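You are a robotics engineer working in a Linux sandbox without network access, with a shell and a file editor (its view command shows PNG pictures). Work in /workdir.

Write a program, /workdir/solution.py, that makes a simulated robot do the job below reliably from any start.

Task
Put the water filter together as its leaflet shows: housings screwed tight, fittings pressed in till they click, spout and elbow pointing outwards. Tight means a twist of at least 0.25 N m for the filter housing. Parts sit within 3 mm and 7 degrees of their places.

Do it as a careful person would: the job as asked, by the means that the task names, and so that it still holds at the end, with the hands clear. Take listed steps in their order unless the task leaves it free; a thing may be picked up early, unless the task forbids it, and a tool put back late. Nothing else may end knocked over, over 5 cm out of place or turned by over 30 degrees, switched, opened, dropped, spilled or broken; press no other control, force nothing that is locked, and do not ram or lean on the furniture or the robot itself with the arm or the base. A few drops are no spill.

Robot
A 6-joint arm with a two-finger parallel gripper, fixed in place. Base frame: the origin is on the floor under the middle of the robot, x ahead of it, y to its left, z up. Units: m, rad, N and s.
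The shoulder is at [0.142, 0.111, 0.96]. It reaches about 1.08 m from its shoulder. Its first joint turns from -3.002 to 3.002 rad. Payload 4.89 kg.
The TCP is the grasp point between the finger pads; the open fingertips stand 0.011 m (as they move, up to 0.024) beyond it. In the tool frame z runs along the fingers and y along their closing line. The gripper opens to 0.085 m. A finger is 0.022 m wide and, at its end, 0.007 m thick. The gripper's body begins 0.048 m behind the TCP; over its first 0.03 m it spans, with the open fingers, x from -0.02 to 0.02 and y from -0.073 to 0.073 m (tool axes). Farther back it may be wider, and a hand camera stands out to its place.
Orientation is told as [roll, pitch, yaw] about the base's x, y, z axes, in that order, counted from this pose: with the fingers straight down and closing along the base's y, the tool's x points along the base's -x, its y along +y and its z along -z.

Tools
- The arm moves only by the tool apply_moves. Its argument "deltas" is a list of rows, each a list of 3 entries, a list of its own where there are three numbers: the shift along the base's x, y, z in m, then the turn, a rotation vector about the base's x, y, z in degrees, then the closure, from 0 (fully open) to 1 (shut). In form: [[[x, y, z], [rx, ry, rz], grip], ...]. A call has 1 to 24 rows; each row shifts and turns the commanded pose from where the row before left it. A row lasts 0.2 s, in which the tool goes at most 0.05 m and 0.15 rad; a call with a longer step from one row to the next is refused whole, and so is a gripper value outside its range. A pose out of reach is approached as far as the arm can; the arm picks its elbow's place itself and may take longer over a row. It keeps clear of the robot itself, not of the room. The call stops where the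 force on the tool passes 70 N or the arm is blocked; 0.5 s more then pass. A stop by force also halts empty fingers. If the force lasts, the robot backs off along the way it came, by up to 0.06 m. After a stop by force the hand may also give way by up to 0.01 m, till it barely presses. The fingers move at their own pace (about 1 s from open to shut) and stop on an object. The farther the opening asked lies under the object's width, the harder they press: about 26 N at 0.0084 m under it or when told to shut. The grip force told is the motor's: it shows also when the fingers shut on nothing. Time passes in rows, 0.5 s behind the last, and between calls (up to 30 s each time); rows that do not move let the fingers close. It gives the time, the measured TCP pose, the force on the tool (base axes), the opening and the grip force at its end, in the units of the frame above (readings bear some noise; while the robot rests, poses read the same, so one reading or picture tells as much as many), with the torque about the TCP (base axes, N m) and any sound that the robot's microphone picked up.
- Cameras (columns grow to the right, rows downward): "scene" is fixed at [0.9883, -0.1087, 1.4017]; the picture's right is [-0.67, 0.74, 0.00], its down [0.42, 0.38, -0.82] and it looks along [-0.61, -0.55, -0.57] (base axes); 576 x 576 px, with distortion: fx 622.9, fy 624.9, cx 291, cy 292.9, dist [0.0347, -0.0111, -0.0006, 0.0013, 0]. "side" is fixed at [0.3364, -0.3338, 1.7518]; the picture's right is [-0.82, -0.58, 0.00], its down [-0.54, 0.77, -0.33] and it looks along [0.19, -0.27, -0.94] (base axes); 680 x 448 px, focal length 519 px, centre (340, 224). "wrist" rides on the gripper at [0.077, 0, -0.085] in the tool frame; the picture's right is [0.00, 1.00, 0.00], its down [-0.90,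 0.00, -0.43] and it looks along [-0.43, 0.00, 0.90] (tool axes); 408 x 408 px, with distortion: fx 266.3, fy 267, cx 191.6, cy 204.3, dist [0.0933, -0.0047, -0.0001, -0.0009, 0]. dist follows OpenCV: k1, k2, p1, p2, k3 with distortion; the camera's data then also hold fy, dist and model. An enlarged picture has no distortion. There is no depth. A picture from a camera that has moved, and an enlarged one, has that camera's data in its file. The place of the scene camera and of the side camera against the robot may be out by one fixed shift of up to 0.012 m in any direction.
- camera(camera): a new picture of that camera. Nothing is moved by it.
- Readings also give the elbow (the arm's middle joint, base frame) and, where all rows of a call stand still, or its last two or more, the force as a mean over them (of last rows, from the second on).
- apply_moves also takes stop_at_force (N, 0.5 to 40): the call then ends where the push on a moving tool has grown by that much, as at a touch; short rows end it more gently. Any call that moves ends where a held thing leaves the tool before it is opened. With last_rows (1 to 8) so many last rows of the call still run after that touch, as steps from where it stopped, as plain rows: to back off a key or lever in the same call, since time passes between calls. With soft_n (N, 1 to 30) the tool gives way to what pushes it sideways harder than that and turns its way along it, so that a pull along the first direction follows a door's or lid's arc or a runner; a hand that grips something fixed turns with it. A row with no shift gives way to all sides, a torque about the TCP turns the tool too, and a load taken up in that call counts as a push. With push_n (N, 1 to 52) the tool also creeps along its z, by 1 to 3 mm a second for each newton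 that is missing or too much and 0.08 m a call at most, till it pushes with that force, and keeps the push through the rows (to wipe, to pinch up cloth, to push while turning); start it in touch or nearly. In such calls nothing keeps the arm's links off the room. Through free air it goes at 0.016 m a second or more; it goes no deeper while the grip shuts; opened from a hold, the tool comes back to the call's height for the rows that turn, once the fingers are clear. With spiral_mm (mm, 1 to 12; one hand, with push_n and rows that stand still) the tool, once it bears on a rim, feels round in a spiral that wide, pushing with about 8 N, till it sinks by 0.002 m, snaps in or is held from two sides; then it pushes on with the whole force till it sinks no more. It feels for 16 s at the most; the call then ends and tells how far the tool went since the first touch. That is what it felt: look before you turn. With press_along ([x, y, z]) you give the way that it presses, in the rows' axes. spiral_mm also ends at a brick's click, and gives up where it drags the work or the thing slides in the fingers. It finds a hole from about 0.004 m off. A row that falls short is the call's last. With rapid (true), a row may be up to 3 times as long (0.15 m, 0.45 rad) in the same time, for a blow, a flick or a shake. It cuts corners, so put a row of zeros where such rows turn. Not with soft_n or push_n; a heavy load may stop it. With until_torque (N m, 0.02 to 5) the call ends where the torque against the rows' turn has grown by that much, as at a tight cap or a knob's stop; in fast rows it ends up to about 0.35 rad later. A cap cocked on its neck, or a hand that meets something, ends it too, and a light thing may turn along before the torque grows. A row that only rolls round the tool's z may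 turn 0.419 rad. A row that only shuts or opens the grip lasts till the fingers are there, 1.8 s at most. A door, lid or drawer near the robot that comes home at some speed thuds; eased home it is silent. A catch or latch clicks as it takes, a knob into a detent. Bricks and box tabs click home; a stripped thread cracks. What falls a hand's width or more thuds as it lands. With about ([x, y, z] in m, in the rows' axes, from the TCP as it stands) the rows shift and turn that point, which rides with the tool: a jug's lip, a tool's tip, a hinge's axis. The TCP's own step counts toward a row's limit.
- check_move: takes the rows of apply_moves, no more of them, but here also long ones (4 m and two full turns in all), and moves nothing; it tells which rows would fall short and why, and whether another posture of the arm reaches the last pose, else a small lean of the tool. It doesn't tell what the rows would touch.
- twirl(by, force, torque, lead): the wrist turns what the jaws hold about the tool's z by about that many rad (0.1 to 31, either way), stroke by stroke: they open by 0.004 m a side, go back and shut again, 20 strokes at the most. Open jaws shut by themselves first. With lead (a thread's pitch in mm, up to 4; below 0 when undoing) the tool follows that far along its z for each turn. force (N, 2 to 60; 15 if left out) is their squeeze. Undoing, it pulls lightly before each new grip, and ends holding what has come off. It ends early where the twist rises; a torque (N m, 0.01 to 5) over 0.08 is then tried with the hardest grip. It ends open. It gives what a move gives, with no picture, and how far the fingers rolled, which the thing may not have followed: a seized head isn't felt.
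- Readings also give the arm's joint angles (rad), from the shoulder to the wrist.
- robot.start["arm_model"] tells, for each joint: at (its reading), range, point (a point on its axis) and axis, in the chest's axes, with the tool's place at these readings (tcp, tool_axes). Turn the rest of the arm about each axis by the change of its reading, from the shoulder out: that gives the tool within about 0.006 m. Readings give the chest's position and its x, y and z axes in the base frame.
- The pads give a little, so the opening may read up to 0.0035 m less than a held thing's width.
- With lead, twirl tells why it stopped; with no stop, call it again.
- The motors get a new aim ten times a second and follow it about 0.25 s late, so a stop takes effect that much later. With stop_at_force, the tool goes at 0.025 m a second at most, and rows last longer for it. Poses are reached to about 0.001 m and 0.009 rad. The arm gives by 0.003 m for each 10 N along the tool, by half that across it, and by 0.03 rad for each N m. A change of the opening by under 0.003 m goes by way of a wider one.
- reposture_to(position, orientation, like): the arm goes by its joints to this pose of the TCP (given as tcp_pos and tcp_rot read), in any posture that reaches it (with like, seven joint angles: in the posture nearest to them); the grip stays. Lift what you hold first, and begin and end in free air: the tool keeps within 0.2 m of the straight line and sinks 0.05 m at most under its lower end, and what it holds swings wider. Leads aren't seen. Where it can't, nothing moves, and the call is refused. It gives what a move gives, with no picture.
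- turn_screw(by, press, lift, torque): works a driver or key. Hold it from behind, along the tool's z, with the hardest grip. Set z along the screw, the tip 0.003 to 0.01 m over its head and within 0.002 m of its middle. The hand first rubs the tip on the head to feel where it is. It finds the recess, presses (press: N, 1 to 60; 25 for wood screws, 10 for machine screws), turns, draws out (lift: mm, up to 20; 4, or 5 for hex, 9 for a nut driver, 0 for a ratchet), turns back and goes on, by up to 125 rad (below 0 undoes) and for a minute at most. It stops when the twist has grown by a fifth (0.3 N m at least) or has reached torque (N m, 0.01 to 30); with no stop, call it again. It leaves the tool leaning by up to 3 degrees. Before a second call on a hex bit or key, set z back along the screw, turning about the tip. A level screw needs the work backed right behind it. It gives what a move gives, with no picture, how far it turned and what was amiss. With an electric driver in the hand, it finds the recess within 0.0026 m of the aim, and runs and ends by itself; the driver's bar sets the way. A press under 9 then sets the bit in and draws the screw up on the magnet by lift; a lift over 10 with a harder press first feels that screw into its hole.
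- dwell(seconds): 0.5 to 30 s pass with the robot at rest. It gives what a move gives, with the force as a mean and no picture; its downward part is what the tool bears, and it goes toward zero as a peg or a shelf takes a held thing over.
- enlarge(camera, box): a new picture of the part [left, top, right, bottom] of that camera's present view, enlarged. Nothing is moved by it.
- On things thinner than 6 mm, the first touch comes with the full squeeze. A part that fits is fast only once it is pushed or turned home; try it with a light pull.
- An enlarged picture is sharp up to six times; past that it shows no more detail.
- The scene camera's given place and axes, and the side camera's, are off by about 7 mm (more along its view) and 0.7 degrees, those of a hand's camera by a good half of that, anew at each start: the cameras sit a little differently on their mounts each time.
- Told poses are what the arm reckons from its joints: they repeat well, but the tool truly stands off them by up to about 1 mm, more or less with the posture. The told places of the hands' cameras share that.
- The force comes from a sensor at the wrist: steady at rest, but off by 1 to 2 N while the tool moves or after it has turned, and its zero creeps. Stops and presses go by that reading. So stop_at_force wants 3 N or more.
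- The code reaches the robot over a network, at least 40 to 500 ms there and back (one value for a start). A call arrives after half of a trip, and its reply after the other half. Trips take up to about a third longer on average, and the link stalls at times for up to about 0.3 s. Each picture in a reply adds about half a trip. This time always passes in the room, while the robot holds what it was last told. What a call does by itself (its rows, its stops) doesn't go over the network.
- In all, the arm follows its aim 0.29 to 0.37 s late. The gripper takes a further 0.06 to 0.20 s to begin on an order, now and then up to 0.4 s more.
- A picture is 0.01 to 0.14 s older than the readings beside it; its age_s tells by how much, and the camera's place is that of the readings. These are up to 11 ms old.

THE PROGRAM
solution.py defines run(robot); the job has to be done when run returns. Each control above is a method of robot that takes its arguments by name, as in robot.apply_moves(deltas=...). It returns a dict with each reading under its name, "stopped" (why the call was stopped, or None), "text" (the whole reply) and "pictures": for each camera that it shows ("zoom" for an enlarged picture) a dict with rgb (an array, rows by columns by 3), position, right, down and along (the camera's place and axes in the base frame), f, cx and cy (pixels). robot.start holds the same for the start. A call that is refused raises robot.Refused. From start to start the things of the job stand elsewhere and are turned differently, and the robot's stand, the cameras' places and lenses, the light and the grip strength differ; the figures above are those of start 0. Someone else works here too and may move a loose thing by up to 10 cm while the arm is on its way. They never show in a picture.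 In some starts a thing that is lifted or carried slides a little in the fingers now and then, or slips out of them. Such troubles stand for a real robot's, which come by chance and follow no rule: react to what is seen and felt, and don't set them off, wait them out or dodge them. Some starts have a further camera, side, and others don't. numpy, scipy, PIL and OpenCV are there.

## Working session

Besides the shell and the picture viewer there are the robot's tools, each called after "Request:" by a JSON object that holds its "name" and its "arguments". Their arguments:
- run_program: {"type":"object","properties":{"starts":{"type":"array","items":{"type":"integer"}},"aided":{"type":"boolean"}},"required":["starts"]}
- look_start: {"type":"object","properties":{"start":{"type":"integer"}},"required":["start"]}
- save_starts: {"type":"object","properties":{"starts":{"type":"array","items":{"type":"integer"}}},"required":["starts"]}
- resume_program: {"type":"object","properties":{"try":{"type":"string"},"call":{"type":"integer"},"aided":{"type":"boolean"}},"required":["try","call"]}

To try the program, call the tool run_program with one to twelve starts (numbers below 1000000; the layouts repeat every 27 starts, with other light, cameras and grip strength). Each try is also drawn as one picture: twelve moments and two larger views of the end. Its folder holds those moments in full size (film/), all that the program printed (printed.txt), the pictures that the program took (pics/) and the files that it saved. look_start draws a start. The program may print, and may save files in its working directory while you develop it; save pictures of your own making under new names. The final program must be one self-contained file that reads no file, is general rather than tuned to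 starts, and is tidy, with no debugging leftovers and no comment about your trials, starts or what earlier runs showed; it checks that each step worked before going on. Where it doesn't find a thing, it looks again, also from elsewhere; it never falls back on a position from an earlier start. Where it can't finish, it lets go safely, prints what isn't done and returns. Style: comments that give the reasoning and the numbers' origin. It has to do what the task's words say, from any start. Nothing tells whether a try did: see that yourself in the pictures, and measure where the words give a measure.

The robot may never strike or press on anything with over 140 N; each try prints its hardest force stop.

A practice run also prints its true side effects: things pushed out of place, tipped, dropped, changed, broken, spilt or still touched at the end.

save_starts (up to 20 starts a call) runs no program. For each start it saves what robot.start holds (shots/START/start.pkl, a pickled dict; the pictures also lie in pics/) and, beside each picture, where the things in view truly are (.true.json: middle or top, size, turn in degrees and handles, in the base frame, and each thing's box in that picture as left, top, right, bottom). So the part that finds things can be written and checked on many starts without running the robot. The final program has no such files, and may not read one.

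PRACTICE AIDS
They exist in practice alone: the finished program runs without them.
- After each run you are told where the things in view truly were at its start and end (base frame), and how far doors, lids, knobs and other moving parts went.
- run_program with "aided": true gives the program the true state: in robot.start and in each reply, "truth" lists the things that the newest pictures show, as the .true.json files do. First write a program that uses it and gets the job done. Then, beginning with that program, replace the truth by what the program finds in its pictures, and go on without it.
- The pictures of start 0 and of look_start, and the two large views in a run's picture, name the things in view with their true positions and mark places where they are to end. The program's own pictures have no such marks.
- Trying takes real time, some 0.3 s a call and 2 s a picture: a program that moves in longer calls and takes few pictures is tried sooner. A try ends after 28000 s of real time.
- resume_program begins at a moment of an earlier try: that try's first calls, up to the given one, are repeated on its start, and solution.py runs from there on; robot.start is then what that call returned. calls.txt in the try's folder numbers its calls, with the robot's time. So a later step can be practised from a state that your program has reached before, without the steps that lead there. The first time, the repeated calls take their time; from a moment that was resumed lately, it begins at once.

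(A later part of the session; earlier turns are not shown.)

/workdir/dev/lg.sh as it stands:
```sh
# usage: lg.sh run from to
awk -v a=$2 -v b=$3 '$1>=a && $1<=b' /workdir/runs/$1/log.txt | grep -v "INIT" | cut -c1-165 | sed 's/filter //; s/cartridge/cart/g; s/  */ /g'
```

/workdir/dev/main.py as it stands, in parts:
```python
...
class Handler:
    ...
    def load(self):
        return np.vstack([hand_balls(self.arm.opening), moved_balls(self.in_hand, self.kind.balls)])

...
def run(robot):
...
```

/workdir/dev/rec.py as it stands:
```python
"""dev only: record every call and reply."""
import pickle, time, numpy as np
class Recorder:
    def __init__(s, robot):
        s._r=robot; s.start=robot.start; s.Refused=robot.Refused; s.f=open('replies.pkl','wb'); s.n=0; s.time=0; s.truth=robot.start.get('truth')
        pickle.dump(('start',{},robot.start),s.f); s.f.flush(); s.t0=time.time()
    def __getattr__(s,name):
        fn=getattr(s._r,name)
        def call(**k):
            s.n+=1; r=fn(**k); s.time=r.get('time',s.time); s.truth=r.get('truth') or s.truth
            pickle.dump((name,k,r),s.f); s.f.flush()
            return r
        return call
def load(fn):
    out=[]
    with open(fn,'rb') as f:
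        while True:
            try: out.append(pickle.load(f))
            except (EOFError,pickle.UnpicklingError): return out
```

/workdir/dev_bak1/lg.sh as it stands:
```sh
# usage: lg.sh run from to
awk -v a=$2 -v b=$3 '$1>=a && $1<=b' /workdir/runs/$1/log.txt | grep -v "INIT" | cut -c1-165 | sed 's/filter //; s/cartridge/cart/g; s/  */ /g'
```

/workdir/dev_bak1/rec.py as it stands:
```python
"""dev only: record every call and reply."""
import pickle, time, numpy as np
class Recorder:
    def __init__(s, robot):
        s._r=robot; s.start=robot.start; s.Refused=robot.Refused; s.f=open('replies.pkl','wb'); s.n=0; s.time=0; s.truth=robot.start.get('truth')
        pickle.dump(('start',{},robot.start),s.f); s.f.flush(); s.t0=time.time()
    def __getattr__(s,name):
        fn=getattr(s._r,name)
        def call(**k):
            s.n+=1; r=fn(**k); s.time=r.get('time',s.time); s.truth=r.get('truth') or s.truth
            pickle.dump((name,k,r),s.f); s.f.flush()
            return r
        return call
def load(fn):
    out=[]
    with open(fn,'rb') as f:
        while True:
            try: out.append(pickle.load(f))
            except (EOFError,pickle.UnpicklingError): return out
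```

```bash
cd /workdir/dev; cat p4_b_plan.py
```

```text
# --------------------------------------------------------------------------
# Planning: how to hold a part so that it can be both taken and set down
# --------------------------------------------------------------------------

# The hand always comes and goes straight down and up, so only the poses at the two
# ends need checking. The arm is true to about 1 mm, and a fitted pose to 1 mm more.
SIDE_GAP, FLOOR_GAP = 2.5 * MM, 1.2 * MM
# The play between each open pad and the part, how far the hand backs out before it rises,
# and the cost of both, when taking a part and when letting go. Only the spout needs the
# later ones: fingers that close aslant on it need a wide play, and its bow overhangs them.
TAKING = ((6 * MM, 0.0, 0.0), (3.5 * MM, 0.0, 0.5), (15 * MM, 0.0, 0.3))
LEAVING = ((3.5 * MM, 0.0, 0.0), (15 * MM, 0.0, 0.3), (3.5 * MM, 55 * MM, 0.6))
LEANS = sorted({sign * lean for sign in (1, -1)
                for lean in (0, 8, 15, 22, 30, 38, 45, 53, 60, 75, 90, 105, 120, 128, 135, 150, 165, 180)})
EASY = 4.0  # a transfer that costs more than this is worth a detour
Hold = namedtuple('Hold', 'grip tool middle family cost')
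End = namedtuple('End', 'cost pose play back')
Transfer = namedtuple('Transfer', 'cost hold source target seat')


class Seat:
    """A place for a part, at `offset` in a fixture's frame. The part has to go in
    by `depth` (mm) against up to `force`, and is looked at from the heights `stations`.
    It may point any way unless it is `aimed`."""

    def __init__(self, fixture, offset, depth=0.0, force=4.0, stations=(), aimed=False, clicks=False):
        self.fixture, self.offset, self.depth, self.force = fixture, offset, depth * MM, force
        self.aimed, self.clicks, self.filled = aimed, clicks, False
        self.stations = [height * MM for height in (*stations, depth + 18)]

    @property
    def pose(self):
        return self.fixture.pose @ self.offset

    def poses(self, kind):
        """All the poses that would do for a part."""
        if self.aimed or kind.is_round:
            return likenesses(kind, self.pose)
        return [self.pose @ frame(yaw=yaw * DEG) for yaw in range(0, 360, 15)]


def likenesses(kind, pose):
    """A pose and its turns about a round part's axis, as far as the fingers, which
    close along the part's y, stay about level."""
    if not kind.is_round:
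        return [pose]
    if abs(pose[2, 2]) > 0.95:
        return [pose @ frame(yaw=yaw * DEG) for yaw in range(0, 360, 15)]
    level = heading(pose[2, :2])
    return [pose @ frame(yaw=level), pose @ frame(yaw=level + math.pi)]


def floor_under(kind, pose):
    """The height that the fingertips have to keep above. A stem may be in a hole."""
    return place(pose, kind.points)[:, 2].min() + (kind.stem if stands(pose) else 0.0)


def pinches(kind):
    """Grips across the outermost points of a lying part, from any side. They serve
    to fetch it out from beside a wall, where no finger fits for a proper grip."""
    found = []
    for rest, yaw in itertools.product(kind.lying, range(0, 180, 5)):
        turned = frame(yaw=yaw * DEG) @ rest
        points = place(turned, kind.points) / MM
        first, second = (points[np.abs(points[:, 1] - end) < 0.3].mean(axis=0)
                         for end in (points[:, 1].min(), points[:, 1].max()))
        along, width, rise = np.abs(second - first)
        # The line between the two points has to lie well within the friction's cone.
        if math.hypot(along, rise) < 0.35 * width and along < 12 and width < 60:
            middle = (*(first + second)[:2] / 2, min(first[2], second[2]))
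            axes = inv(turned) @ frame(np.multiply(middle, MM), pitch=90 * DEG)
            found.append(Grip(round(width), -along / 2 - 2, along / 2 + 2, (0,), axes, 4, along + 3.5))
    return found


def hides_stem(eye):
    """Whether the spout's bow gets between the camera and the stem that it has to watch."""
    bow = [(solid, np.eye(4)) for solid in SPOUT.solids[3:]]
    return hidden(eye, np.vstack([circle(25, 0, count=8), circle(10, 45, count=8)]), bow).any()


@lru_cache(maxsize=None)
def holds(kind):
    """All ways to hold a part. The tool leans about its closing line, and the middle
    of the grip lies `aside` of the pads' centre line and `depth` from their tips."""
    found = []
    asides, depths = lattice((0, -4, 4, -7, 7, -9.5, 9.5), (0, 0.7, 1.5, 2.2, 3, 4.5, 6, 8, 11, 15), (0,)).T[:2]
    for number, grip in enumerate([*kind.grips, *pinches(kind)]):
        line = place(grip.axes, np.outer(np.linspace(grip.low, grip.high, 25), UP))
        length, middle, tip = grip.high - grip.low, line.mean(axis=0), fingertip(grip.width)
        spots = np.column_stack([asides, 0 * asides, tip - depths])
        proper = number < len(kind.grips)
        for azimuth, lean in itertools.product(grip.azimuths, LEANS if proper else (-105, -90, -75, 75, 90, 105)):
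            turned = grip.axes @ frame(yaw=azimuth * DEG, pitch=lean * DEG) @ DOWN
            eye = middle + turned[:3, :3] @ CAMERA[:3, 3]
            if kind is SPOUT and hides_stem(eye):
                continue
            x, _, z = (spots[:, None] + (line - middle) @ turned[:3, :3]).T
            contacts = length * np.mean((np.abs(x) < PAD_HALF) & (z < tip) & (z > tip - PAD_LENGTH), axis=0)
            # A long line of contact, well inside the pads, keeps a part from tipping or dropping.
            costs = 1.5 * (1 - contacts / length) + 30 * np.abs(asides) + 20 * np.maximum(0, 8 * MM - depths)
            costs += 0.3 * number if proper else 1.5
            for spot, cost in zip(spots[contacts > grip.cover], costs[contacts > grip.cover]):
                tool = shifted(turned, middle - turned[:3, :3] @ spot - turned[:3, 3])
                found.append(Hold(grip, tool, middle, (number, azimuth, lean, spot[0]), cost))
    return found


def headroom(kind, pose, hold):
    """How far the hand has to rise from a part for its fingertips to clear it."""
    tips = place(pose @ hold.tool, [(x, 0, fingertip(hold.grip.width)) for x in (-PAD_HALF, PAD_HALF)])
    return place(pose, kind.points)[:, 2].max() - tips[:, 2].min() + 12 * MM


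def passes(kind, pose, hold, play, back):
    """Whether the open hand, `back` from its grip, goes straight up past the part itself.
    Since the part's place is known well, the balls can do without their margin."""
    hand = moved_balls(pose @ hold.tool @ frame(-back * UP), hand_balls(hold.grip.width + 2 * play))
    hand[:, 3] = np.maximum(0, hand[:, 3] - 3 * MM)
    itself = Obstacles()
    itself.add_thing(Thing(kind, pose))
    return itself.gap(hand) > 1.5 * MM


@lru_cache(maxsize=None)
def hold_table(kind):
    """The holds' tool poses, widths, fingertip lengths and costs as arrays."""
    return [np.array(column) for column in zip(*(
        (hold.tool, hold.grip.width, fingertip(hold.grip.width), hold.cost) for hold in holds(kind)))]


def lean_cost(lean):
    return 0.4 * lean + 0.8 * lean ** 2


def least_lean(kind, poses, most):
    """For each hold, the least lean of the tool among the part's poses at which the
    fingertips stay off the floor; infinite if there is none up to `most`."""
    tools, widths, tips, _ = hold_table(kind)
    least = np.full(len(tools), np.inf)
    for height_row, floor in {(tuple(pose[2].round(4)), round(floor_under(kind, pose), 4)) for pose in poses}:
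        x, y, z, height = (np.array(height_row) @ tools).T
        lowest = height + z * tips - np.abs(x) * PAD_HALF - np.abs(y) * (widths / 2 + 7.5 * MM)
        lean = np.arccos(np.clip(-z, -1, 1))
        least = np.where((lowest > floor + FLOOR_GAP) & (lean < most), np.minimum(least, lean), least)
    return least


class Planner:
    """Chooses grasps and places for one thing, as if the things `without` were gone.
    Its costs are in arbitrary units; 1 is about a lean of 50 degrees, or a neighbour
    that is barely missed."""

    def __init__(self, bench, thing, without=()):
        self.bench, self.arm, self.thing, self.kind = bench, bench.arm, thing, thing.kind
        self.obstacles = bench.obstacles([thing, *without])
        self.ends = {}

    def strain(self, tool, balls, rise):
        """The cost of a tool pose for a hand of these balls; infinite where that pose,
        or the one `rise` above it, cannot be had."""
        linkage = self.arm.linkage
        angles = linkage.allowed(tool)
        if angles is None or linkage.allowed(shifted(tool, rise * UP)) is None:
            return math.inf
        hand, arm = self.arm.body(tool, angles, balls)
        if min(over_table(hand) - FLOOR_GAP + 0.1 * MM, over_table(arm)) < 0:
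            return math.inf
        hand[:, 2] += SIDE_GAP - FLOOR_GAP + 0.1 * MM
        gaps = np.minimum(self.obstacles.gaps(hand), self.obstacles.gaps(arm))
        if gaps.min(initial=1) < SIDE_GAP:
            return math.inf
        # A new try should differ from one that went wrong.
        repeats = sum(norm((tool - other)[:2, 3]) < 40 * MM and norm(turn_between(tool, other)) < 20 * DEG
                      for other in self.bench.mishaps)
        return (lean_cost(tilt(tool @ DOWN)) + np.sum(np.maximum(0, 1 - gaps / (15 * MM)) ** 2)
                + max(0.0, 0.6 - angles[2]) + 0.02 * abs(angles[5]) + 0.8 * repeats)

    def best_end(self, poses, hold, plays, rise=0.0):
        """The easiest End among the part's poses for a hold. The hand must be able to
        rise clear of the part, and at least by `rise`."""
        key = (poses[0].tobytes(), len(poses), id(hold), plays, rise)
        if key not in self.ends:
            rise, best = max(rise, headroom(self.kind, poses[0], hold)), End(math.inf, None, None, None)
            for play, back, extra in plays:
                if (best.cost < extra + lean_cost(tilt(poses[0] @ hold.tool @ DOWN))
                        or self.kind is not SPOUT and play + back > 6 * MM):
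                    continue
                costs = [self.strain(pose @ hold.tool, sweep(hold.grip.width, play, back), rise) for pose in poses]
                index = np.argmin(costs)
                if costs[index] + extra < best.cost and passes(self.kind, poses[index], hold, play, back):
                    best = End(costs[index] + extra, poses[index], play, back)
            self.ends[key] = best
        return self.ends[key]

    def transfer(self, seat, source=None, only=None):
        """The best Transfer of the part (as if at `source`) to a seat, or None. With no
        seat, the part is to stay where it is. `only` picks out the holds to try."""
        kind = self.kind
        sources = likenesses(kind, self.thing.pose if source is None else source)
        targets = seat.poses(kind) if seat else sources
        bounds = (hold_table(kind)[3] + lean_cost(least_lean(kind, sources, 62 * DEG))
                  + lean_cost(least_lean(kind, targets, 78 * DEG)))
        best, tried = Transfer(math.inf, None, None, None, seat), Counter()
        for index in np.argsort(bounds):
            hold = holds(kind)[index]
            if bounds[index] >= best.cost:
                break
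            too_weak = hold.grip.bears < (seat.force if seat else math.inf)
            if tried[hold.family] == 2 or too_weak or only and not only(hold):
                continue
            tried[hold.family] += 1
            start = end = self.best_end(sources, hold, TAKING)
            cost = hold.cost + start.cost
            if seat and cost < best.cost:
                end = self.best_end(targets, hold, LEAVING, seat.stations[0])
                cost += end.cost
            if cost < best.cost:
                best = Transfer(cost, hold, start, end, seat)
        return best if best.hold else None

    def free_spots(self):
        """Two roomy spots on the mat within easy reach, in the rack's frame."""
        ranked = []
        for spot in lattice(range(-250, 251, 20), range(50, 331, 20), (0,)):
            there = place(self.bench.rack.pose, spot)
            room = self.obstacles.gap(np.array([[*there, self.kind.radius + 10 * MM]]))
            reach = norm((there - self.arm.linkage.shoulder)[:2])
            if room > -5 * MM:
                way = norm((there - self.thing.centre)[:2])
                ranked.append((0.5 * way - 10 * room + 3 * max(0.0, reach - 0.7, 0.5 - reach), *spot))
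        spots = []
        for _, *spot in sorted(ranked):
            if len(spots) < 2 and all(norm(np.subtract(spot, other)) > 120 * MM for other in spots):
                spots.append(spot)
        return spots

    @cached_property
    def perches(self):
        """Seats where the part can stand upright for a while. The rack has holes for the
        parts with a stem, and the spout has its block."""
        bench, kind = self.bench, self.kind
        if not kind.stem:
            return [Seat(bench.rack, frame(spot)) for spot in self.free_spots()]
        sink = kind.stem / MM
        seats = [Seat(bench.rack, at_mm(x, 0, RACK_TOP - sink), sink, 6)
                 for x in (WIDE_HOLES if kind is BUNG else NARROW_HOLES)]
        if kind is SPOUT and bench.block.pose is not None:
            seats.append(Seat(bench.block, at_mm(0, 0, BLOCK_TOP - sink), sink, 6))
        obstacles = bench.obstacles([self.thing, bench.rack, bench.block])
        return [seat for seat in seats if obstacles.gap(np.array([[*seat.pose[:3, 3], 30 * MM]])) > 0]

    def beds(self, rests):
        """Seats on the mat for the part in any of these rests, turned eight ways."""
        return [Seat(self.bench.rack, frame(spot, yaw * DEG) @ rest, aimed=True)
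                for spot in self.free_spots() for rest in rests for yaw in range(0, 360, 45)]

    def options(self, seats, source=None):
        """The Transfers to these seats, best first. The spout's own block holds it best."""
        return sorted(filter(None, (self.transfer(seat, source) for seat in seats)),
                      key=lambda move: (move.seat.fixture.kind is not BLOCK, move.cost))

    def upright_way(self, seat, source=None):
        """(cost, first Transfer) of the part's way to its seat: straight there if that
        is easy, else by way of a stand for a new grip."""
        direct = self.transfer(seat, source)
        best = (direct.cost, direct) if direct else (math.inf, None)
        if best[0] > EASY:
            for detour in self.options(self.perches, source):
                onward = self.transfer(seat, detour.target.pose)
                if onward:
                    return min(best, (detour.cost + onward.cost, detour), key=lambda way: way[0])
        return best

    def towards(self, seat):
        """The next Transfer on the part's way to its seat, or None. A part that cannot
        be stood up from where it lies is first laid out in the open. One that stands on
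        its head is let go at 112 degrees: it falls back only from beyond 124."""
        move = self.upright_way(seat)[1]
        if move:
            return move
        ways = []
        for detour in self.options(self.beds(self.kind.lying)):
            ways.append((detour.cost + self.upright_way(seat, detour.target.pose)[0], detour))
            if ways[-1][0] < detour.cost + EASY:
                break
        cost, move = min(ways, key=lambda way: way[0], default=(math.inf, None))
        if cost < math.inf:
            return move
        if tilt(self.thing.pose) > 150 * DEG:
            return next(iter(self.options(self.beds([self.kind.resting(112, 0)]))), None)
        return None

    def aside(self):
        """A Transfer that gets the part out of the way, or None."""
        return next(iter(self.options(self.perches) or self.options(self.beds(self.kind.rests))), None)

    def drag(self):
        """(tool pose, shift) to pull a low part to where it has more room, with the shut
        fingertips pressed on its top; None if there is no such way."""
        def room(shift):
            return self.obstacles.gap(moved_balls(shifted(pose, shift), self.kind.balls))

        pose = self.thing.pose
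        now = room(np.zeros(3))
        points = place(pose, self.kind.points)
        crest = points[points[:, 2] > points[:, 2].max() - 0.5 * MM]
        if crest[0, 2] > TABLE + 40 * MM:
            return None
        shifts = [shift for far in (15, 25, 40) for shift in circle(far, 0, count=12)
                  if min(room(shift * part) for part in (0.2, 0.5, 0.75)) > min(now, 3 * MM) - 0.5 * MM]
        tips = [frame(spot, yaw * DEG, pitch * DEG) @ DOWN @ frame(-fingertip(0) * UP)
                for spot in (crest.mean(axis=0), *crest[::len(crest) // 4 + 1])
                if norm(crest - spot, axis=1).min() < 12 * MM
                for pitch in (0, 20) for yaw in range(0, 360, 30)]
        for shift in sorted(shifts, key=lambda shift: 0.1 * norm(shift) - room(shift))[:6]:
            costs = [sum(self.strain(shifted(tool, part * shift), hand_balls(0), 30 * MM) for part in (0, 0.5, 1))
                     for tool in tips]
            if min(costs) < math.inf and room(shift) > now + 3 * MM:
                return tips[np.argmin(costs)], shift
        return None
```

```bash
cd /workdir/dev; cat p4_c_hand.py p5_job.py
```

```text
# --------------------------------------------------------------------------
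# Handling: taking a part, watching it in the fingers and setting it in
# --------------------------------------------------------------------------

SQUEEZE = 10 * MM  # the grip is at its hardest from 8.4 mm under a part's width on
WHOLE = 1.0  # a span that gives the hand camera's whole view
# Where to try next when a part has come down on the rim, as (level, closing line) in mm.
# Chamfers catch about 1.4 mm. The fingers centre a part on their closing line, while
# across it lies the camera's line of sight, along which a fit is weakest.
DIPS = ((0, 0), (1.6, 0), (-1.6, 0), (3.2, 0), (-3.2, 0), (0.8, 1.6), (-0.8, -1.6),
        (-1.6, 1.6), (1.6, -1.6), (4.8, 0), (-4.8, 0))
TIGHT = 0.4  # N m; 0.25 is asked for, and the wrist's reading is not exact
# Freedom of a part along (level, closing line, up): as the fingers shut on it
# while it rests, and later, when it can only slide down or swing between the pads.
SETTLING = (1.5 * MM, 0.5 * MM, FIXED, 0.5 * DEG, 0.5 * DEG, 2 * DEG)
SLIDING = (0.3 * MM, 0.2 * MM, 6 * MM, 0.3 * DEG, 6 * DEG, 3 * DEG)


class Handler:
    """Carries out one Transfer at a time."""

    def __init__(self, bench):
        self.bench, self.arm = bench, bench.arm
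        self.move = None
        self.aim = bench.arm.pose  # the tool's pose at the end of the move that is under way
        self.taken_at = None  # the tool's pose when the fingers shut
        self.in_hand = None  # the held part's pose in the tool frame
        self.first_fit = None

    @property
    def kind(self):
        return self.bench.held.kind

    def load(self):
        return np.vstack([hand_balls(self.arm.opening), moved_balls(self.in_hand, self.kind.balls)])

    def has_part(self):
        """Empty fingers shut by the whole SQUEEZE."""
        return self.arm.opening > self.move.hold.grip.width - 0.7 * SQUEEZE

    def fits(self, tool, end):
        """Whether the hand can be at a tool pose at all and open there, with no margin."""
        angles = self.arm.linkage.joints(tool)
        if angles is None:
            return False
        balls = np.vstack(self.arm.body(tool, angles, sweep(self.move.hold.grip.width, end.play)))
        return min(over_table(balls), self.bench.obstacles().gap(balls)) > -0.5 * MM

    def check_grip(self):
        if not self.has_part():
            raise Trouble('the fingers are empty')

    def look_in_hand(self):
        centre = place(self.arm.pose @ self.in_hand, self.kind.centre)
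        return self.arm.picture(centre, 2.4 * self.kind.radius + 30 * MM)

    def pad_axes(self):
        """The level direction between the pads, their closing line, and up between them."""
        closing = self.arm.pose[:3, 1]
        level = unit(np.cross(closing, UP))
        return np.column_stack([level, closing, np.cross(level, closing)])

    def fit_in_hand(self, view, in_hand, sigma, others=()):
        """The held part's pose in the tool frame, fitted to a view."""
        tool = self.arm.pose
        return inv(tool) @ refine([view], self.kind, tool @ in_hand, sigma, others, (8, 5, 3, 2),
                                  self.pad_axes(), self.move.hold.middle)

    def take(self, thing, move):
        """Come down on a part, after a last look at it from right above, and grip it."""
        arm, bench, kind, hold = self.arm, self.bench, thing.kind, move.hold
        thing.pose, self.aim = move.source.pose, move.source.pose @ hold.tool
        arm.fingers(hold.grip.width + 2 * move.source.play)
        above = headroom(kind, thing.pose, hold) * UP
        bench.go(shifted(thing.pose @ hold.tool, above))
        if bench.check([arm.picture(thing.centre, WHOLE)]):
            raise Trouble('something nearby has moved')
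        view, others = arm.picture(thing.centre, 2.4 * kind.radius + 30 * MM), bench.cover(thing.centre, [thing])
        pose = refine([view], kind, thing.pose, (2 * MM, 2 * MM, FIXED, FIXED, FIXED, 2 * DEG), others,
                      (10, 6, 3, 2), pivot=hold.middle)
        if match(view, kind, pose, others)[0] < GONE:
            raise Trouble('it does not show under the hand')
        thing.pose, tool = pose, pose @ hold.tool
        arm.move(shifted(tool, above))
        if arm.feel(tool, 5) and arm.pose[2, 3] > tool[2, 3] + 1.5 * MM:
            arm.move(shifted(tool, above))
            raise Trouble('the hand met something on its way down')
        arm.fingers(hold.grip.width - SQUEEZE)
        bench.held, self.move, self.taken_at, self.in_hand = thing, move, arm.pose, inv(hold.tool)
        self.check_grip()
        view = self.look_in_hand()
        # The fingers centre the part on their closing line; otherwise it stays where it was.
        in_hand = inv(arm.pose) @ thing.pose
        in_hand[1, 3] -= place(in_hand, hold.middle)[1]
        self.in_hand = self.fit_in_hand(view, in_hand, SETTLING, others)
        self.first_fit = self.fit_in_hand(view, self.in_hand, SLIDING, others)

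    def watch(self):
        """Note how the part has slid: down as the hand is turned now, or as it was when
        it took the part. Only the change since the first fit counts, so that errors of
        the part's model cancel. A slide of 2 mm costs 0.15 or more of the match, and a
        change of light seldom 0.06. Paint is left out, since it fails in the hand's shadow."""
        def score(in_hand):
            return edge_match(view, self.kind, self.arm.pose @ in_hand)[0] + 0.06 * (in_hand is self.first_fit)

        self.check_grip()
        view, now, then = self.look_in_hand(), -self.arm.pose[2, :3], -self.taken_at[2, :3]
        sight = unit(place(self.in_hand, self.kind.centre) - CAMERA[:3, 3])
        # A slide along the line of sight does not show, so it is left to the DIPS.
        downs = [now] + [down for down in (unit(now + then), then) if down @ now < 0.97 and down @ sight < 0.9]
        fit = max([self.first_fit] + [self.fit_in_hand(view, shifted(self.first_fit, drop * MM * down), SLIDING)
                                      for down in downs for drop in (0, 1.5, 3, 5, 7, 10, 14)], key=score)
        if score(fit) < GONE:
            raise Trouble('it does not show in the fingers')
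        self.in_hand, self.first_fit = fit @ inv(self.first_fit) @ self.in_hand, fit

    def sight(self, view, seat):
        """The shift with which a view shows a seat. It holds the arm's own error at this
        posture, which is the same for the part in the hand."""
        fixture, spot = seat.fixture, seat.offset[:3, 3]
        others = self.bench.cover(seat.pose[:3, 3], [fixture])
        if self.bench.held:
            others += posed([Thing(self.kind, self.arm.pose @ self.in_hand)])
        pose = refine([view], fixture.kind, fixture.pose, (1.5 * MM, 1.5 * MM, FIXED, FIXED, FIXED, 0.1 * DEG),
                      others, (8, 5, 3, 2), pivot=spot)
        return place(pose, spot) - place(fixture.pose, spot)

    def line_up(self, height, dip=(0, 0)):
        """Look at the part and at its seat, and bring it over the seat at a height.
        Returns the tool's pose with the part home."""
        arm, seat, target = self.arm, self.move.seat, self.move.target.pose
        self.watch()
        if seat.depth:
            shift = self.sight(arm.picture(seat.pose[:3, 3], 0.13), seat)
            target = shifted(target, shift + self.pad_axes()[:, :2] @ dip * MM * (1, 1, 0))
        home = target @ inv(self.in_hand)
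        if not self.fits(home, self.move.target):
            raise Trouble('it has slid too far in the fingers')
        if arm.feel(shifted(home, height * UP), 6, 4 * MM):
            raise Trouble('it met something over its seat')
        return home

    def bring(self):
        """Lift the part gently, since its stem may be in a hole, and take it to its seat."""
        arm, move = self.arm, self.move
        out = move.source.pose[:3, 2] if stands(move.source.pose) else UP
        arm.move(shifted(arm.pose, (self.kind.stem + 5 * MM) * out), 5 * MM)
        self.check_grip()
        self.aim = move.target.pose @ move.hold.tool
        first, *later = move.seat.stations
        self.bench.go(shifted(move.target.pose, first * UP) @ inv(self.in_hand), self.load())
        for height in later:
            if arm.feel(shifted(self.line_up(first), height * UP), 5, 4 * MM):
                raise Trouble('it met something over its seat')

    def set_in(self):
        """Lower the part by feel until it is home in its seat. A harder push is kept for a
        part that is past the chamfer, since on a rim it would flip out of the fingers."""
        arm, seat = self.arm, self.move.seat
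        for dip in DIPS:
            home = self.line_up(seat.depth + 4 * MM, dip)
            arm.heard = ''
            left = self.press(home, seat.force)
            if 0.5 * seat.depth < left < seat.depth - 2.6 * MM:
                left = self.press(home, seat.force + 4)
            if left < max(0.5 * seat.depth, 3 * MM):
                if 'snap' not in arm.heard and (seat.clicks or seat.force > 6 and left > 1 * MM):
                    self.press(home, 18)
                if 'snap' in arm.heard or not seat.clicks:
                    return
            elif 'snap' in arm.heard:
                return
            arm.move(shifted(home, seat.stations[-1] * UP), 5 * MM)
        raise Trouble('it does not go into its seat')

    def press(self, home, force):
        """Go down to a touch, and return how far from home that is. The arm gives by
        0.3 mm for each newton, so the aim lies deeper."""
        touched = self.arm.feel(shifted(home, -(5 + 0.3 * force) * MM * UP), force, 1.5 * MM)
        self.check_grip()
        if not touched:
            raise Trouble('it met nothing where its seat should be')
        return self.arm.pose[2, 3] - home[2, 3]

    def let_go(self, end):
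        """Open the fingers and rise clear of the part, which rests at that End now."""
        arm, thing, hold = self.arm, self.bench.held, self.move.hold
        self.bench.held, thing.pose = None, end.pose
        arm.fingers(max(arm.opening, hold.grip.width + 2 * end.play))
        rise = headroom(thing.kind, arm.pose @ self.in_hand, hold)
        if end.back:
            arm.move(arm.pose @ frame(-end.back * UP), 10 * MM)
        arm.move(shifted(arm.pose, rise * UP), 10 * MM)

    def origin(self):
        """The seat from which the held part was taken; its stem may have been in a hole."""
        bench, pose = self.bench, self.move.source.pose
        block = bench.block
        fixture = block if block.pose is not None and norm((block.pose - pose)[:2, 3]) < 10 * MM else bench.rack
        sunk = stands(pose) and pose[2, 3] > TABLE + 3 * MM
        return Seat(fixture, inv(fixture.pose) @ pose, sunk * self.kind.stem / MM)

    def give_back(self):
        """After trouble: put a held part back where it was taken, or note that it is gone."""
        arm, bench, thing = self.arm, self.bench, self.bench.held
        if thing is None:
            return
        try:
            self.check_grip()
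            self.move = self.move._replace(target=self.move.source, seat=self.origin())
            self.bring()
            self.set_in()
        except Trouble:
            if self.has_part():  # however it sits in the fingers, the hand itself fits there
                bench.go(shifted(self.taken_at, (self.kind.stem + 20 * MM) * UP), self.load())
                arm.feel(shifted(self.taken_at, -3 * MM * UP), 5)
        if self.has_part():
            self.let_go(self.move.source)
        else:
            bench.held, thing.pose, thing.was_at = None, None, place(arm.pose @ self.in_hand, thing.kind.centre)
            arm.fingers(self.move.hold.grip.width + 2 * self.move.source.play)

    def drag(self, thing, tool, shift):
        """Pull a part along under the shut fingertips. Aiming 1.5 mm deeper presses with 5 N."""
        arm = self.arm
        arm.fingers(0)
        self.bench.go(shifted(tool, 15 * MM * UP))
        if not arm.feel(shifted(tool, -5 * MM * UP), 3, 1 * MM):
            raise Trouble('the fingertips did not touch it')
        arm.move(shifted(arm.pose, -1.5 * MM * UP))
        arm.feel(shifted(arm.pose, shift), 15)
        thing.pose = shifted(thing.pose, (arm.pose - tool)[:3, 3] * (1, 1, 0))
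        arm.move(shifted(arm.pose, 20 * MM * UP), 10 * MM)

    def twirl(self, by, torque):
        """Turn the held housing on its thread. Returns how far, and whether the twist stopped it."""
        arm = self.arm
        stopped = arm.take(arm.robot.twirl(by=by, force=25, torque=torque, lead=math.copysign(PITCH, by)))
        arm.pose = arm.measured()
        arm.set_opening(arm.opening)
        return abs(arm.reply.get('fingers rolled', 0)), 'torque asked for' in str(stopped)

    def screw(self):
        """Screw the held housing down. One that binds long before the end of its thread
        is cocked; it is undone again, so that it can be lifted off for a new try."""
        full = 2 * math.pi * THREAD / PITCH
        rolled, tight = self.twirl(1.8 * full, TIGHT)
        if not tight or rolled < 0.7 * full:
            self.twirl(-min(rolled, full) - 2, 2 * TIGHT)
            self.let_go(self.move.target)
            raise Trouble(f'it did not get tight as it should, after {rolled:.1f} rad')
        end = self.move.target
        self.move = self.move._replace(target=end._replace(pose=shifted(end.pose, -THREAD * MM * UP)))


# --------------------------------------------------------------------------
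# The job
# --------------------------------------------------------------------------

ATTEMPTS, PATIENCE = 14, 3  # moves and retries for one part, and repeats of one trouble


def steps(bench):
    """(kind, seat) of all parts in the order of the leaflet."""
    base = bench.base
    for x, y in NECKS.values():
        yield SEAL, Seat(base, at_mm(x, y, PLATE_TOP), NECK_TOP - PLATE_TOP, 4)
    for paint, (x, y) in NECKS.items():
        yield CARTRIDGES[paint], Seat(base, at_mm(x, y, NECK_TOP), SPIGOT_TOP - NECK_TOP, 6)
    for paint in NECKS:
        cartridge = bench.things[LOOSE.index(CARTRIDGES[paint])]
        yield BUNG, Seat(cartridge, at_mm(0, 0, CARTRIDGE_TOP - BUNG_STEM), BUNG_STEM, 8)
    # A housing is first lined up over the bung, and is set down on the start of its thread.
    start = HOUSING_FOOT + THREAD
    for x, y in NECKS.values():
        yield HOUSING, Seat(base, at_mm(x, y, start), NECK_TOP - start, 4, (133,))
    # The spout's port is at the base's +x end and the elbow's at its -x end.
    for kind, paint, yaw in ((METER, 'black', None), (STOPPER, 'red', None), (VALVE, 'orange', None),
                             (SPOUT, 'steel', 0.0), (ELBOW, 'blue', math.pi)):
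        yield kind, Seat(base, at_mm(*PORTS[paint], PORT_TOP - STEM, yaw or 0.0), STEM, 10,
                         aimed=yaw is not None, clicks=True)


def is_upright(hold):
    """Whether the tool's z lies on the part's axis, as it must for screwing."""
    return hold.family[2:] == (0, 0)


class Job:
    def __init__(self, robot):
        self.robot, self.arm = robot, Arm(robot)
        self.bench = Bench(self.arm)
        self.handler = Handler(self.bench)

    def choose(self, kind, seat):
        """The loose part of a kind that is easiest to bring to a seat."""
        def cost(thing):
            move = Planner(self.bench, thing).transfer(seat)
            return (move.cost if move else 10) + 5 * len(self.bench.on_top(thing, thing.pose))

        things = [thing for thing in self.bench.loose() if thing.kind is kind]
        if not things:
            raise Trouble('it is nowhere to be seen')
        return min(things, key=cost) if len(things) > 1 else things[0]

    def make_way(self, thing, seat):
        """Put aside a loose part without which the thing could go its way, or else drag
        the thing out into the open."""
        near = self.bench.neighbours(thing, thing.centre) + self.bench.neighbours(thing, seat.pose[:3, 3])
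        for count in range(1, len(near) + 1):
            if Planner(self.bench, thing, near[:count]).towards(seat):
                return self.put_aside(near[count - 1])
        pull = Planner(self.bench, thing).drag()
        if pull is None:
            raise Trouble('found no way to take it')
        return self.handler.drag(thing, *pull)

    def carry_out(self, thing, move):
        handler = self.handler
        handler.take(thing, move)
        handler.bring()
        handler.set_in()

    def put_aside(self, thing):
        self.bench.confirm(thing)
        move = Planner(self.bench, thing).aside()
        if move is None:
            raise Trouble(f'the {thing.kind.name} is in the way')
        self.carry_out(thing, move)
        self.handler.let_go(move.target)

    def screw_down(self, thing, seat):
        """Tighten a housing that stands on its thread, with a new grip if it was held aslant."""
        if not is_upright(self.handler.move.hold):
            self.handler.let_go(self.handler.move.target)
            move = Planner(self.bench, thing).transfer(None, only=is_upright)
            if move is None:
                raise Trouble('the hand does not reach straight over it')
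            self.handler.take(thing, move._replace(seat=seat))
        self.handler.screw()

    def inspect(self, thing, seat):
        """Look from aslant whether a part sits in its seat as it should. The task allows
        3 mm and 7 degrees; a part of that is left for the error of the look."""
        bench, kind, views = self.bench, thing.kind, []
        for _ in range(3):
            view = bench.look(thing.centre, 0.19 + kind.radius, 2.4 * kind.radius + 70 * MM, 40 * DEG, views, thing)
            views.append(view)
            home, others = shifted(thing.pose, self.handler.sight(view, seat)), bench.cover(thing.centre, [thing])
            fits = [refine([view], kind, shifted(home, rise * MM * UP), SEATED, others, pivot=(0, 0, 0))
                    for rise in range(0, 21, 2)]
            score, fit = max(((match(view, kind, fit, others)[0], fit) for fit in fits), key=lambda entry: entry[0])
            turn = tilt(fit) if kind.is_round else norm(turn_between(home, fit))
            if score > FOUND and abs(fit[2, 3] - home[2, 3]) < 2.2 * MM and turn < 5 * DEG:
                return
        raise Trouble('it does not seem to sit right')

    def advance(self, kind, seat):
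        """Make one move towards getting a part of a kind into a seat."""
        bench = self.bench
        thing = self.choose(kind, seat)
        bench.confirm(thing)
        in_the_way = bench.on_top(thing, thing.pose) + bench.on_top(thing, seat.pose)
        if in_the_way:
            self.put_aside(in_the_way[0])
            return
        move = Planner(bench, thing).towards(seat)
        if move is None:
            self.make_way(thing, seat)
            return
        self.carry_out(thing, move)
        if move.seat is not seat:
            self.handler.let_go(move.target)
            return
        if kind is HOUSING:
            self.screw_down(thing, seat)
        # What has clicked or is tight stays in, whatever the look shows: a pull would lift the base.
        thing.mounted = seat.filled = seat.clicks or kind is HOUSING
        self.handler.let_go(self.handler.move.target)
        if kind is HOUSING:
            bench.follow_base()
        self.inspect(thing, seat)
        thing.mounted = seat.filled = True

    def mount(self, kind, seat):
        """Get a part into a seat, starting afresh after any trouble; True if it is in."""
        troubles, upset, self.bench.mishaps = Counter(), False, []
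        for _ in range(ATTEMPTS):
            try:
                self.handler.give_back()
                self.bench.recover(kind)
                if upset:
                    self.bench.follow_base()
                upset = False
                self.advance(kind, seat)
            except (Trouble, self.robot.Refused) as trouble:
                print(f'{kind.name}: {trouble}')
                troubles[str(trouble)] += 1
                self.bench.mishaps.append(self.handler.aim)
                upset = True
            if seat.filled or PATIENCE in troubles.values():
                break
        return seat.filled

    def stand_clear(self):
        """End with the hand empty, open and well above the filter."""
        self.handler.give_back()
        self.bench.look(self.bench.base.centre, 0.42)
        self.arm.fingers(FULL_OPEN)

    def persist(self, action):
        """Do something, again if there is trouble; True if it was done."""
        for _ in range(PATIENCE):
            try:
                action()
                return True
            except (Trouble, self.robot.Refused) as trouble:
                print(trouble)
        return False


def run(robot):
    job = Job(robot)
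    to_do = list(steps(job.bench))
    if job.persist(job.bench.explore):
        while to_do and job.mount(*to_do[0]):
            to_do.pop(0)
        job.persist(job.stand_clear)
    print('Not done: ' + ', '.join(kind.name for kind, _ in to_do) if to_do else 'The filter is assembled.')
```

```bash
cd /workdir/dev; cat > t_replay.py <<'EOF'
"""dev only: replay a recorded run through main, with time and memory."""
import sys,time,resource,faulthandler,pickle
import main; from main import *
from rec import load
class Done(BaseException): pass
class Replay:
    class Refused(Exception): pass
    def __init__(s,run):
        s.f=open(f'/workdir/runs/{run}/replies.pkl','rb'); s.start=pickle.load(s.f)[2]; s.n=0; s.t=time.process_time()
    def __getattr__(s,name):
        def call(**k):
            s.n+=1; dt=time.process_time()-s.t
            if dt>1.5: print(s.n,name,'cpu %.1f'%dt,'rss %d MB'%(resource.getrusage(0).ru_maxrss/1024),flush=True)
            try: n,kk,r=pickle.load(s.f)
            except EOFError: print('end of record at',s.n,name); raise Done
            if n!=name: print('diverged at',s.n,name,n); raise Done
            s.t=time.process_time(); return r
        return call
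if __name__=='__main__':
    faulthandler.dump_traceback_later(int(sys.argv[2]) if len(sys.argv)>2 else 200,exit=True)
    try: main.run(Replay(sys.argv[1]))
    except Done: pass
    print('rss %d MB'%(resource.getrusage(0).ru_maxrss/1024),'cpu',time.process_time())
EOF
OMP_NUM_THREADS=1 python t_replay.py 024_start1
```

```text
41 apply_moves cpu 17.3 rss 453 MB
45 apply_moves cpu 13.2 rss 548 MB
60 apply_moves cpu 2.9 rss 664 MB
end of record at 60 apply_moves
rss 664 MB cpu 34.906151243
```

```bash
cd /workdir/dev; sh lg.sh 024_start3 225 340
```

```text
 227 491 study bung True best 0.95 moved[0.5 0.5 0.0]err[0.8 -0.1 0.5] tilt 0/0
 227 491 take bung cost 0.9 0,0,0,0 lean 0,0 play 0.006 -> ('sediment cart', '[0.0 0.0 89.0]')
 235 507 hover [-0.3 -0.0] open 21.7/21.8 settle [-0.6 -0.2 -0.0] [0.1 0.1 -0.2] score 0.94 err[-0.1 -0.4 -0.5] tilt 0/1
 238 514 watch best 0.79 slid [-0.0 0.1 -1.6] [0.0 0.0 0.3] open 21.7 err[0.6 -0.0 -0.3] tilt 0/0
 239 514 sight [0.2 0.5]
 241 520 press 8 left [-0.7 0.2 -1.2] F [0.0 -0.3 1.0] []
 245 526 sight [0.8 0.5]
 245 526 inspect ok best 0.91 err[-0.2 0.4 0.3] tilt 0/0
 245 526 MOUNT bung True real 947
 250 544 study bung True best 0.94 moved[0.6 0.3 0.0]err[0.8 -0.2 0.5] tilt 0/0
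 250 544 take bung cost 0.9 0,0,0,0 lean 0,0 play 0.006 -> ('carbon cart', '[0.0 0.0 89.0]')
 253 553 check lost ['bung']
 253 553 TROUBLE in take something nearby has moved
 267 573 study bung True best 0.89 moved[-1.8 1.2 0.0]err[-0.5 -0.1 0.0] tilt 90/80
 267 573 search; lost: []
 271 583 base best 0.69 [-0.2 -0.0] -0.0 err[0.2 -0.5 -0.0] tilt 0/0
 275 593 study bung True best 0.95 moved[0.2 -0.5 9.0]err[0.2 -0.3 8.5] tilt 180/0
 275 593 take bung cost 2.4 0,0,135,10 lean 45,23 play 0.006 -> ('rack', '[103.8 276.2 16.9]')
 278 600 check lost ['spout block', 'spout']
 278 600 TROUBLE in take something nearby has moved
 294 632 study spout block True best 0.79 moved[0.3 0.1 -0.0]
 299 652 study spout True best 0.71 moved[0.8 -3.1 -0.9]
 299 652 search; lost: []
 303 664 base best 0.69 [0.1 -0.1] 0.2 err[0.3 -0.6 -0.0] tilt 0/0
 308 679 study bung True best 0.95 moved[-0.2 0.2 -0.0]err[0.1 -0.1 8.5] tilt 180/0
 308 679 take bung cost 2.4 0,0,135,10 lean 45,23 play 0.006 -> ('rack', '[103.8 276.2 16.9]')
 312 691 check lost ['spout block']
 312 691 TROUBLE in take something nearby has moved
 312 691 MOUNT bung False real 1075
```

```bash
cd /workdir/dev; cat tools.py t_study.py t_why.py t_pics.py t_track.py; python t_track.py 024_start3 bung 1 320 | tail -30; python t_track.py 024_start3 spout 1 320 | tail
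```

```text
import sys,pickle,json,time; sys.path.insert(0,'/workdir/dev')
from main import *
from rec import load
RACKS={0:(.396,-.487,180),1:(.382,.498,270),3:(.444,-.442,180),4:(.385,.501,270),5:(.394,.442,270),6:(.447,-.438,180),7:(.389,-.444,180),8:(.406,.458,268),9:(.374,-.229,225),10:(.448,-.489,180),11:(.498,-.44,180),12:(.394,.469,270),13:(.397,.507,270),14:(.455,-.505,180),15:(.488,.45,270),16:(.392,.504,270)}
def views_of(run,mount=np.eye(4),gains=(1,1,1)):
    out=[]; opening=.085
    for name,k,r in load(f'/workdir/runs/{run}/replies.pkl'):
        if 'opening' in r: opening=round(r['opening'],3)
        if name=='enlarge' and k['camera']=='wrist':
            v=View(r['pictures']['zoom'],mount,gains); v.tool=v.told@inv(CAMERA); v.hand=[(s,v.tool) for s in hand_solids(opening)]; v.truth=r.get('truth'); out.append(v)
    return out
def sheet(ims,cols,fn='/workdir/m.png',scale=1):
    ims=[np.dstack([np.clip(i*255,0,255).astype(np.uint8)]*3) if i.ndim==2 else i for i in ims]
    h=max(i.shape[0] for i in ims); w=max(i.shape[1] for i in ims); rows=-(-len(ims)//cols); W=np.zeros((h*rows,w*cols,3),np.uint8)
    for i,im in enumerate(ims): W[h*(i//cols):h*(i//cols)+im.shape[0],w*(i%cols):w*(i%cols)+im.shape[1]]=im
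    if scale!=1: W=cv2.resize(W,None,fx=scale,fy=scale,interpolation=cv2.INTER_AREA)
    cv2.imwrite(fn,W[...,::-1])
def draw(v,items,scale=1,others=(),crop=None):
    im=cv2.resize(v.rgb,None,fx=scale,fy=scale,interpolation=cv2.INTER_CUBIC)
    for kind,pose in items:
        for u in (v.project(outline(v,kind,pose,others)[0])+.5)*scale-.5:
            cv2.circle(im,(int(u[0]*16),int(u[1]*16)),10,(255,0,255),-1,cv2.LINE_AA,4)
    return im
class Replay:
    """feeds recorded replies; raises StopIteration at the end"""
    class Refused(Exception): pass
    def __init__(s,run):
        s.log=load(f'/workdir/runs/{run}/replies.pkl'); s.start=s.log[0][2]; s.i=1
    def __getattr__(s,name):
        def call(**k):
            s.last=(name,k)
            if s.i>=len(s.log): raise StopIteration(name,k)
            n,kk,r=s.log[s.i]; s.i+=1
            assert n==name,(s.i,n,name)
            return r
        return call
KINDS={k.name:k for k in list(CARTRIDGES.values())+[SEAL,BUNG,METER,STOPPER,VALVE,ELBOW,SPOUT,BASE]}
KINDS.update({'housing seal':SEAL,'cartridge bung':BUNG,'filter housing':HOUSING})
STARTS=(0,1,2,3,5,6,8,9,10,11,14,15)
def calibrated(n):
    mount,g,base=pickle.load(open('/workdir/dev/cal010.pkl','rb'))[n]
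    V=views_of(f'010_start{n}',mount,g)
    T=load(f'/workdir/runs/010_start{n}/replies.pkl')[0][2]['truth']
    return V,base,T
def zooms(V,c):
    return [v for v in V if v.f>400 and norm(v.project(np.array(c))-v.size/2)<60]
def bench_at(run,call=None,tag=None):
    S=[s for s in load(f'/workdir/runs/{run}/states.pkl') if (call is None or s['n']<=call) and (tag is None or s['tag']==tag)][-1]
    with open(f'/workdir/runs/{run}/replies.pkl','rb') as f: first=pickle.load(f)[2]
    class R: start=first
    b=Bench(Arm(R())); b.surveyed=True; al=[b.base,b.rack,b.rods]+b.things
    for t,p,m in zip(al,S['poses'],S['mounted']): t.pose,t.mounted=p,m
    b.arm.linkage.lamp=place(b.rack.pose,LAMP_AT)
    if S['held'] is not None: b.held=al[S['held']]
    b.arm.mount,b.arm.gains,b.arm.pose=S['mount'],S['gains'],S['pose']; b.arm.reply=dict(first,opening=S['opening']); b.S=S
    return b
def view_at(run,call,cache={}):
    if run not in cache: cache[run]=(load(f'/workdir/runs/{run}/replies.pkl'),load(f'/workdir/runs/{run}/states.pkl'))
    L,SS=cache[run]; S=[s for s in SS if s['n']==call and s['tag']=='picture'][0]
    v=View(L[call][2]['pictures']['zoom'],S['mount'],S['gains']); v.hand=[(s,S['pose']) for s in hand_solids(S['opening'])]; v.S=S; v.truth=L[call][2].get('truth')
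    return v
"""t_study.py run call1 call2 kindname : offline study on two recorded views"""
from tools import *
run=sys.argv[1]; calls=[int(c) for c in sys.argv[2:4]]; b=bench_at(run,calls[0]); V=[view_at(run,c) for c in calls]
it=iter(V); b.look=lambda *a,**k:next(it)
mid=V[0].on_level(V[0].size/2,TABLE+.01); t=min((t for t in b.known() if sys.argv[4] in t.kind.name),key=lambda t:norm(t.centre-mid))
t0=time.time(); p=b.study(t); print(time.time()-t0,None if p is None else (tilt(p)/DEG,place(p,t.kind.centre),support(V,t.kind,p)),[x for x in V[0].truth or [] if norm(x['centre']-t.centre)<.03])
if p is not None: sheet([draw(v,[(t.kind,p)]) for v in V],2)
from t_plan import *
def why(P,t,poses,most,head,play=.0035):
    kind=t.kind; b=P.bench; ob=P.obstacles; L=least_lean(kind,poses,most); res={}
    fam={}
    for h,l in zip(holds(kind),L):
        if np.isfinite(l): fam.setdefault(h.family,[]).append(h)
    for f,hs in fam.items():
        h=min(hs,key=lambda h:h.cost); c=res.setdefault(f[:3],Counter())
        for p in poses:
            tool=p@h.tool; a=P.arm.linkage.allowed(tool)
            if a is None: c['reach']+=1; continue
            if P.arm.linkage.allowed(shifted(tool,head*UP)) is None: c['head']+=1; continue
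            hand,arm=P.arm.body(tool,a,sweep(h.grip.width,play))
            if over_table(hand)<FLOOR_GAP-1e-4: c['table']+=1; continue
            if over_table(arm)<0: c['armtable']+=1; continue
            hand[:,2]+=SIDE_GAP-FLOOR_GAP+1e-4
            g1,g2=ob.gaps(hand),ob.gaps(arm); g=np.minimum(g1,g2); i=np.argmin(g)
            if g[i]<SIDE_GAP: c[('arm-' if g2[i]<g1[i] else '')+(ob.owners[i].kind.name.split()[-1] if ob.owners[i] else 'furn')]+=1; continue
            c['OK' if passes(kind,p,h,play,0) else 'itself']+=1
    out={}
    for f,c in res.items(): out.setdefault((f[:2],'OK' if 'OK' in c else '/'.join(sorted(c))),[]).append(f[2])
    return '; '.join('%d,%d %s %s'%(*k[0],k[1],sorted(v) if len(v)<3 else '%d..%d'%(min(v),max(v))) for k,v in sorted(out.items()))
if __name__=='__main__':
    b=bench_at(sys.argv[1],int(sys.argv[2])); kind,seat=list(steps(b))[sum(t.mounted for t in b.things)]
    for t in b.loose():
        if t.kind is kind:
            P=Planner(b,t); print('dist %.3f'%norm((t.centre-P.arm.linkage.shoulder)[:2]),'tilt %.1f'%(tilt(t.pose)/DEG),'rack',np.round(place(inv(b.rack.pose),t.centre)*1e3,1))
            print(' pick',why(P,t,likenesses(kind,t.pose),62*DEG,.03))
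    print(' put',why(P,t,seat.poses(kind),78*DEG,seat.stations[0]))
"""t_pics.py run call call ... : the pictures with believed outlines"""
from tools import *
run=sys.argv[1]; ims=[]
for c in sys.argv[2:]:
    plain=c.endswith('p'); c=int(c.rstrip('p'))
    calls=[s['n'] for s in load(f'/workdir/runs/{run}/states.pkl') if s['tag']=='picture']; c=min(calls,key=lambda n:abs(n-c))
    v=view_at(run,c); S=v.S; kinds=[BASE,RACK,RODS]+LOOSE; items=[]
    for i,(k,p) in enumerate(zip(kinds,S['poses'])):
        if i==S['held']: p=S['pose']@S['in_hand']
        if p is not None and not plain: items.append((k,p))
    im=draw(v,items); im=cv2.resize(im,(440,440),interpolation=cv2.INTER_AREA); cv2.putText(im,'%d %s'%(c,S['caller']),(4,14),0,.5,(0,255,0)); ims.append(im)
sheet(ims,3)
from tools import *
L=load(f'/workdir/runs/{sys.argv[1]}/replies.pkl'); last={}
for i,(n,k,r) in enumerate(L[:int(sys.argv[4])]):
    s=sorted((np.round(t['centre'],3).tolist(),t['tilt']) for t in r.get('truth') or [] if sys.argv[2] in t['name'])
    new=[x for x in s if not any(norm(np.subtract(x[0],y[0]))<.002 and abs(x[1]-y[1])<4 for y in last.get('s',[]))]
    if new and i>=int(sys.argv[3]): print(i,n,new)
    last['s']=last.get('s',[])+new
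123 apply_moves [([0.427, -0.73, 0.764], 0)]
124 apply_moves [([0.497, -0.44, 0.789], 0)]
127 apply_moves [([0.497, -0.44, 0.775], 3)]
128 apply_moves [([0.497, -0.44, 0.762], 3)]
236 apply_moves [([0.492, -0.7, 0.763], 1)]
237 apply_moves [([0.352, -0.546, 0.912], 0)]
240 apply_moves [([0.353, -0.546, 0.9], 0)]
241 apply_moves [([0.353, -0.547, 0.886], 0)]
252 apply_moves [([0.48, -0.672, 0.751], 29)]
253 enlarge [([0.472, -0.667, 0.751], 80)]
```

```bash
cd /workdir/dev; OMP_NUM_THREADS=1 python t_pics.py 024_start3 253 274 275 278 278p 312 312p 294 292; grep -n "take bung\|take seal" ../runs/024_start3/log.txt | cut -c1-170
```

```text
25:  65  124 take seal cost 1.6 0,0,0,0 lean 0,0 play 0.006 -> ('filter base', '[-88.0 27.0 28.0]')
34:  87  175 take seal cost 1.7 0,0,0,0 lean 0,0 play 0.006 -> ('filter base', '[0.0 27.0 28.0]')
44: 114  237 take bung cost 1.2 0,0,0,0 lean 0,0 play 0.006 -> ('rack', '[-52.0 0.0 12.0]')
50: 134  283 take seal cost 1.6 0,0,0,0 lean 0,0 play 0.006 -> ('filter base', '[88.0 27.0 28.0]')
87: 227  491 take bung cost 0.9 0,0,0,0 lean 0,0 play 0.006 -> ('sediment cartridge', '[0.0 0.0 89.0]')
96: 250  544 take bung cost 0.9 0,0,0,0 lean 0,0 play 0.006 -> ('carbon cartridge', '[0.0 0.0 89.0]')
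103: 275  593 take bung cost 2.4 0,0,135,10 lean 45,23 play 0.006 -> ('rack', '[103.8 276.2 16.9]')
111: 308  679 take bung cost 2.4 0,0,135,10 lean 45,23 play 0.006 -> ('rack', '[103.8 276.2 16.9]')
```

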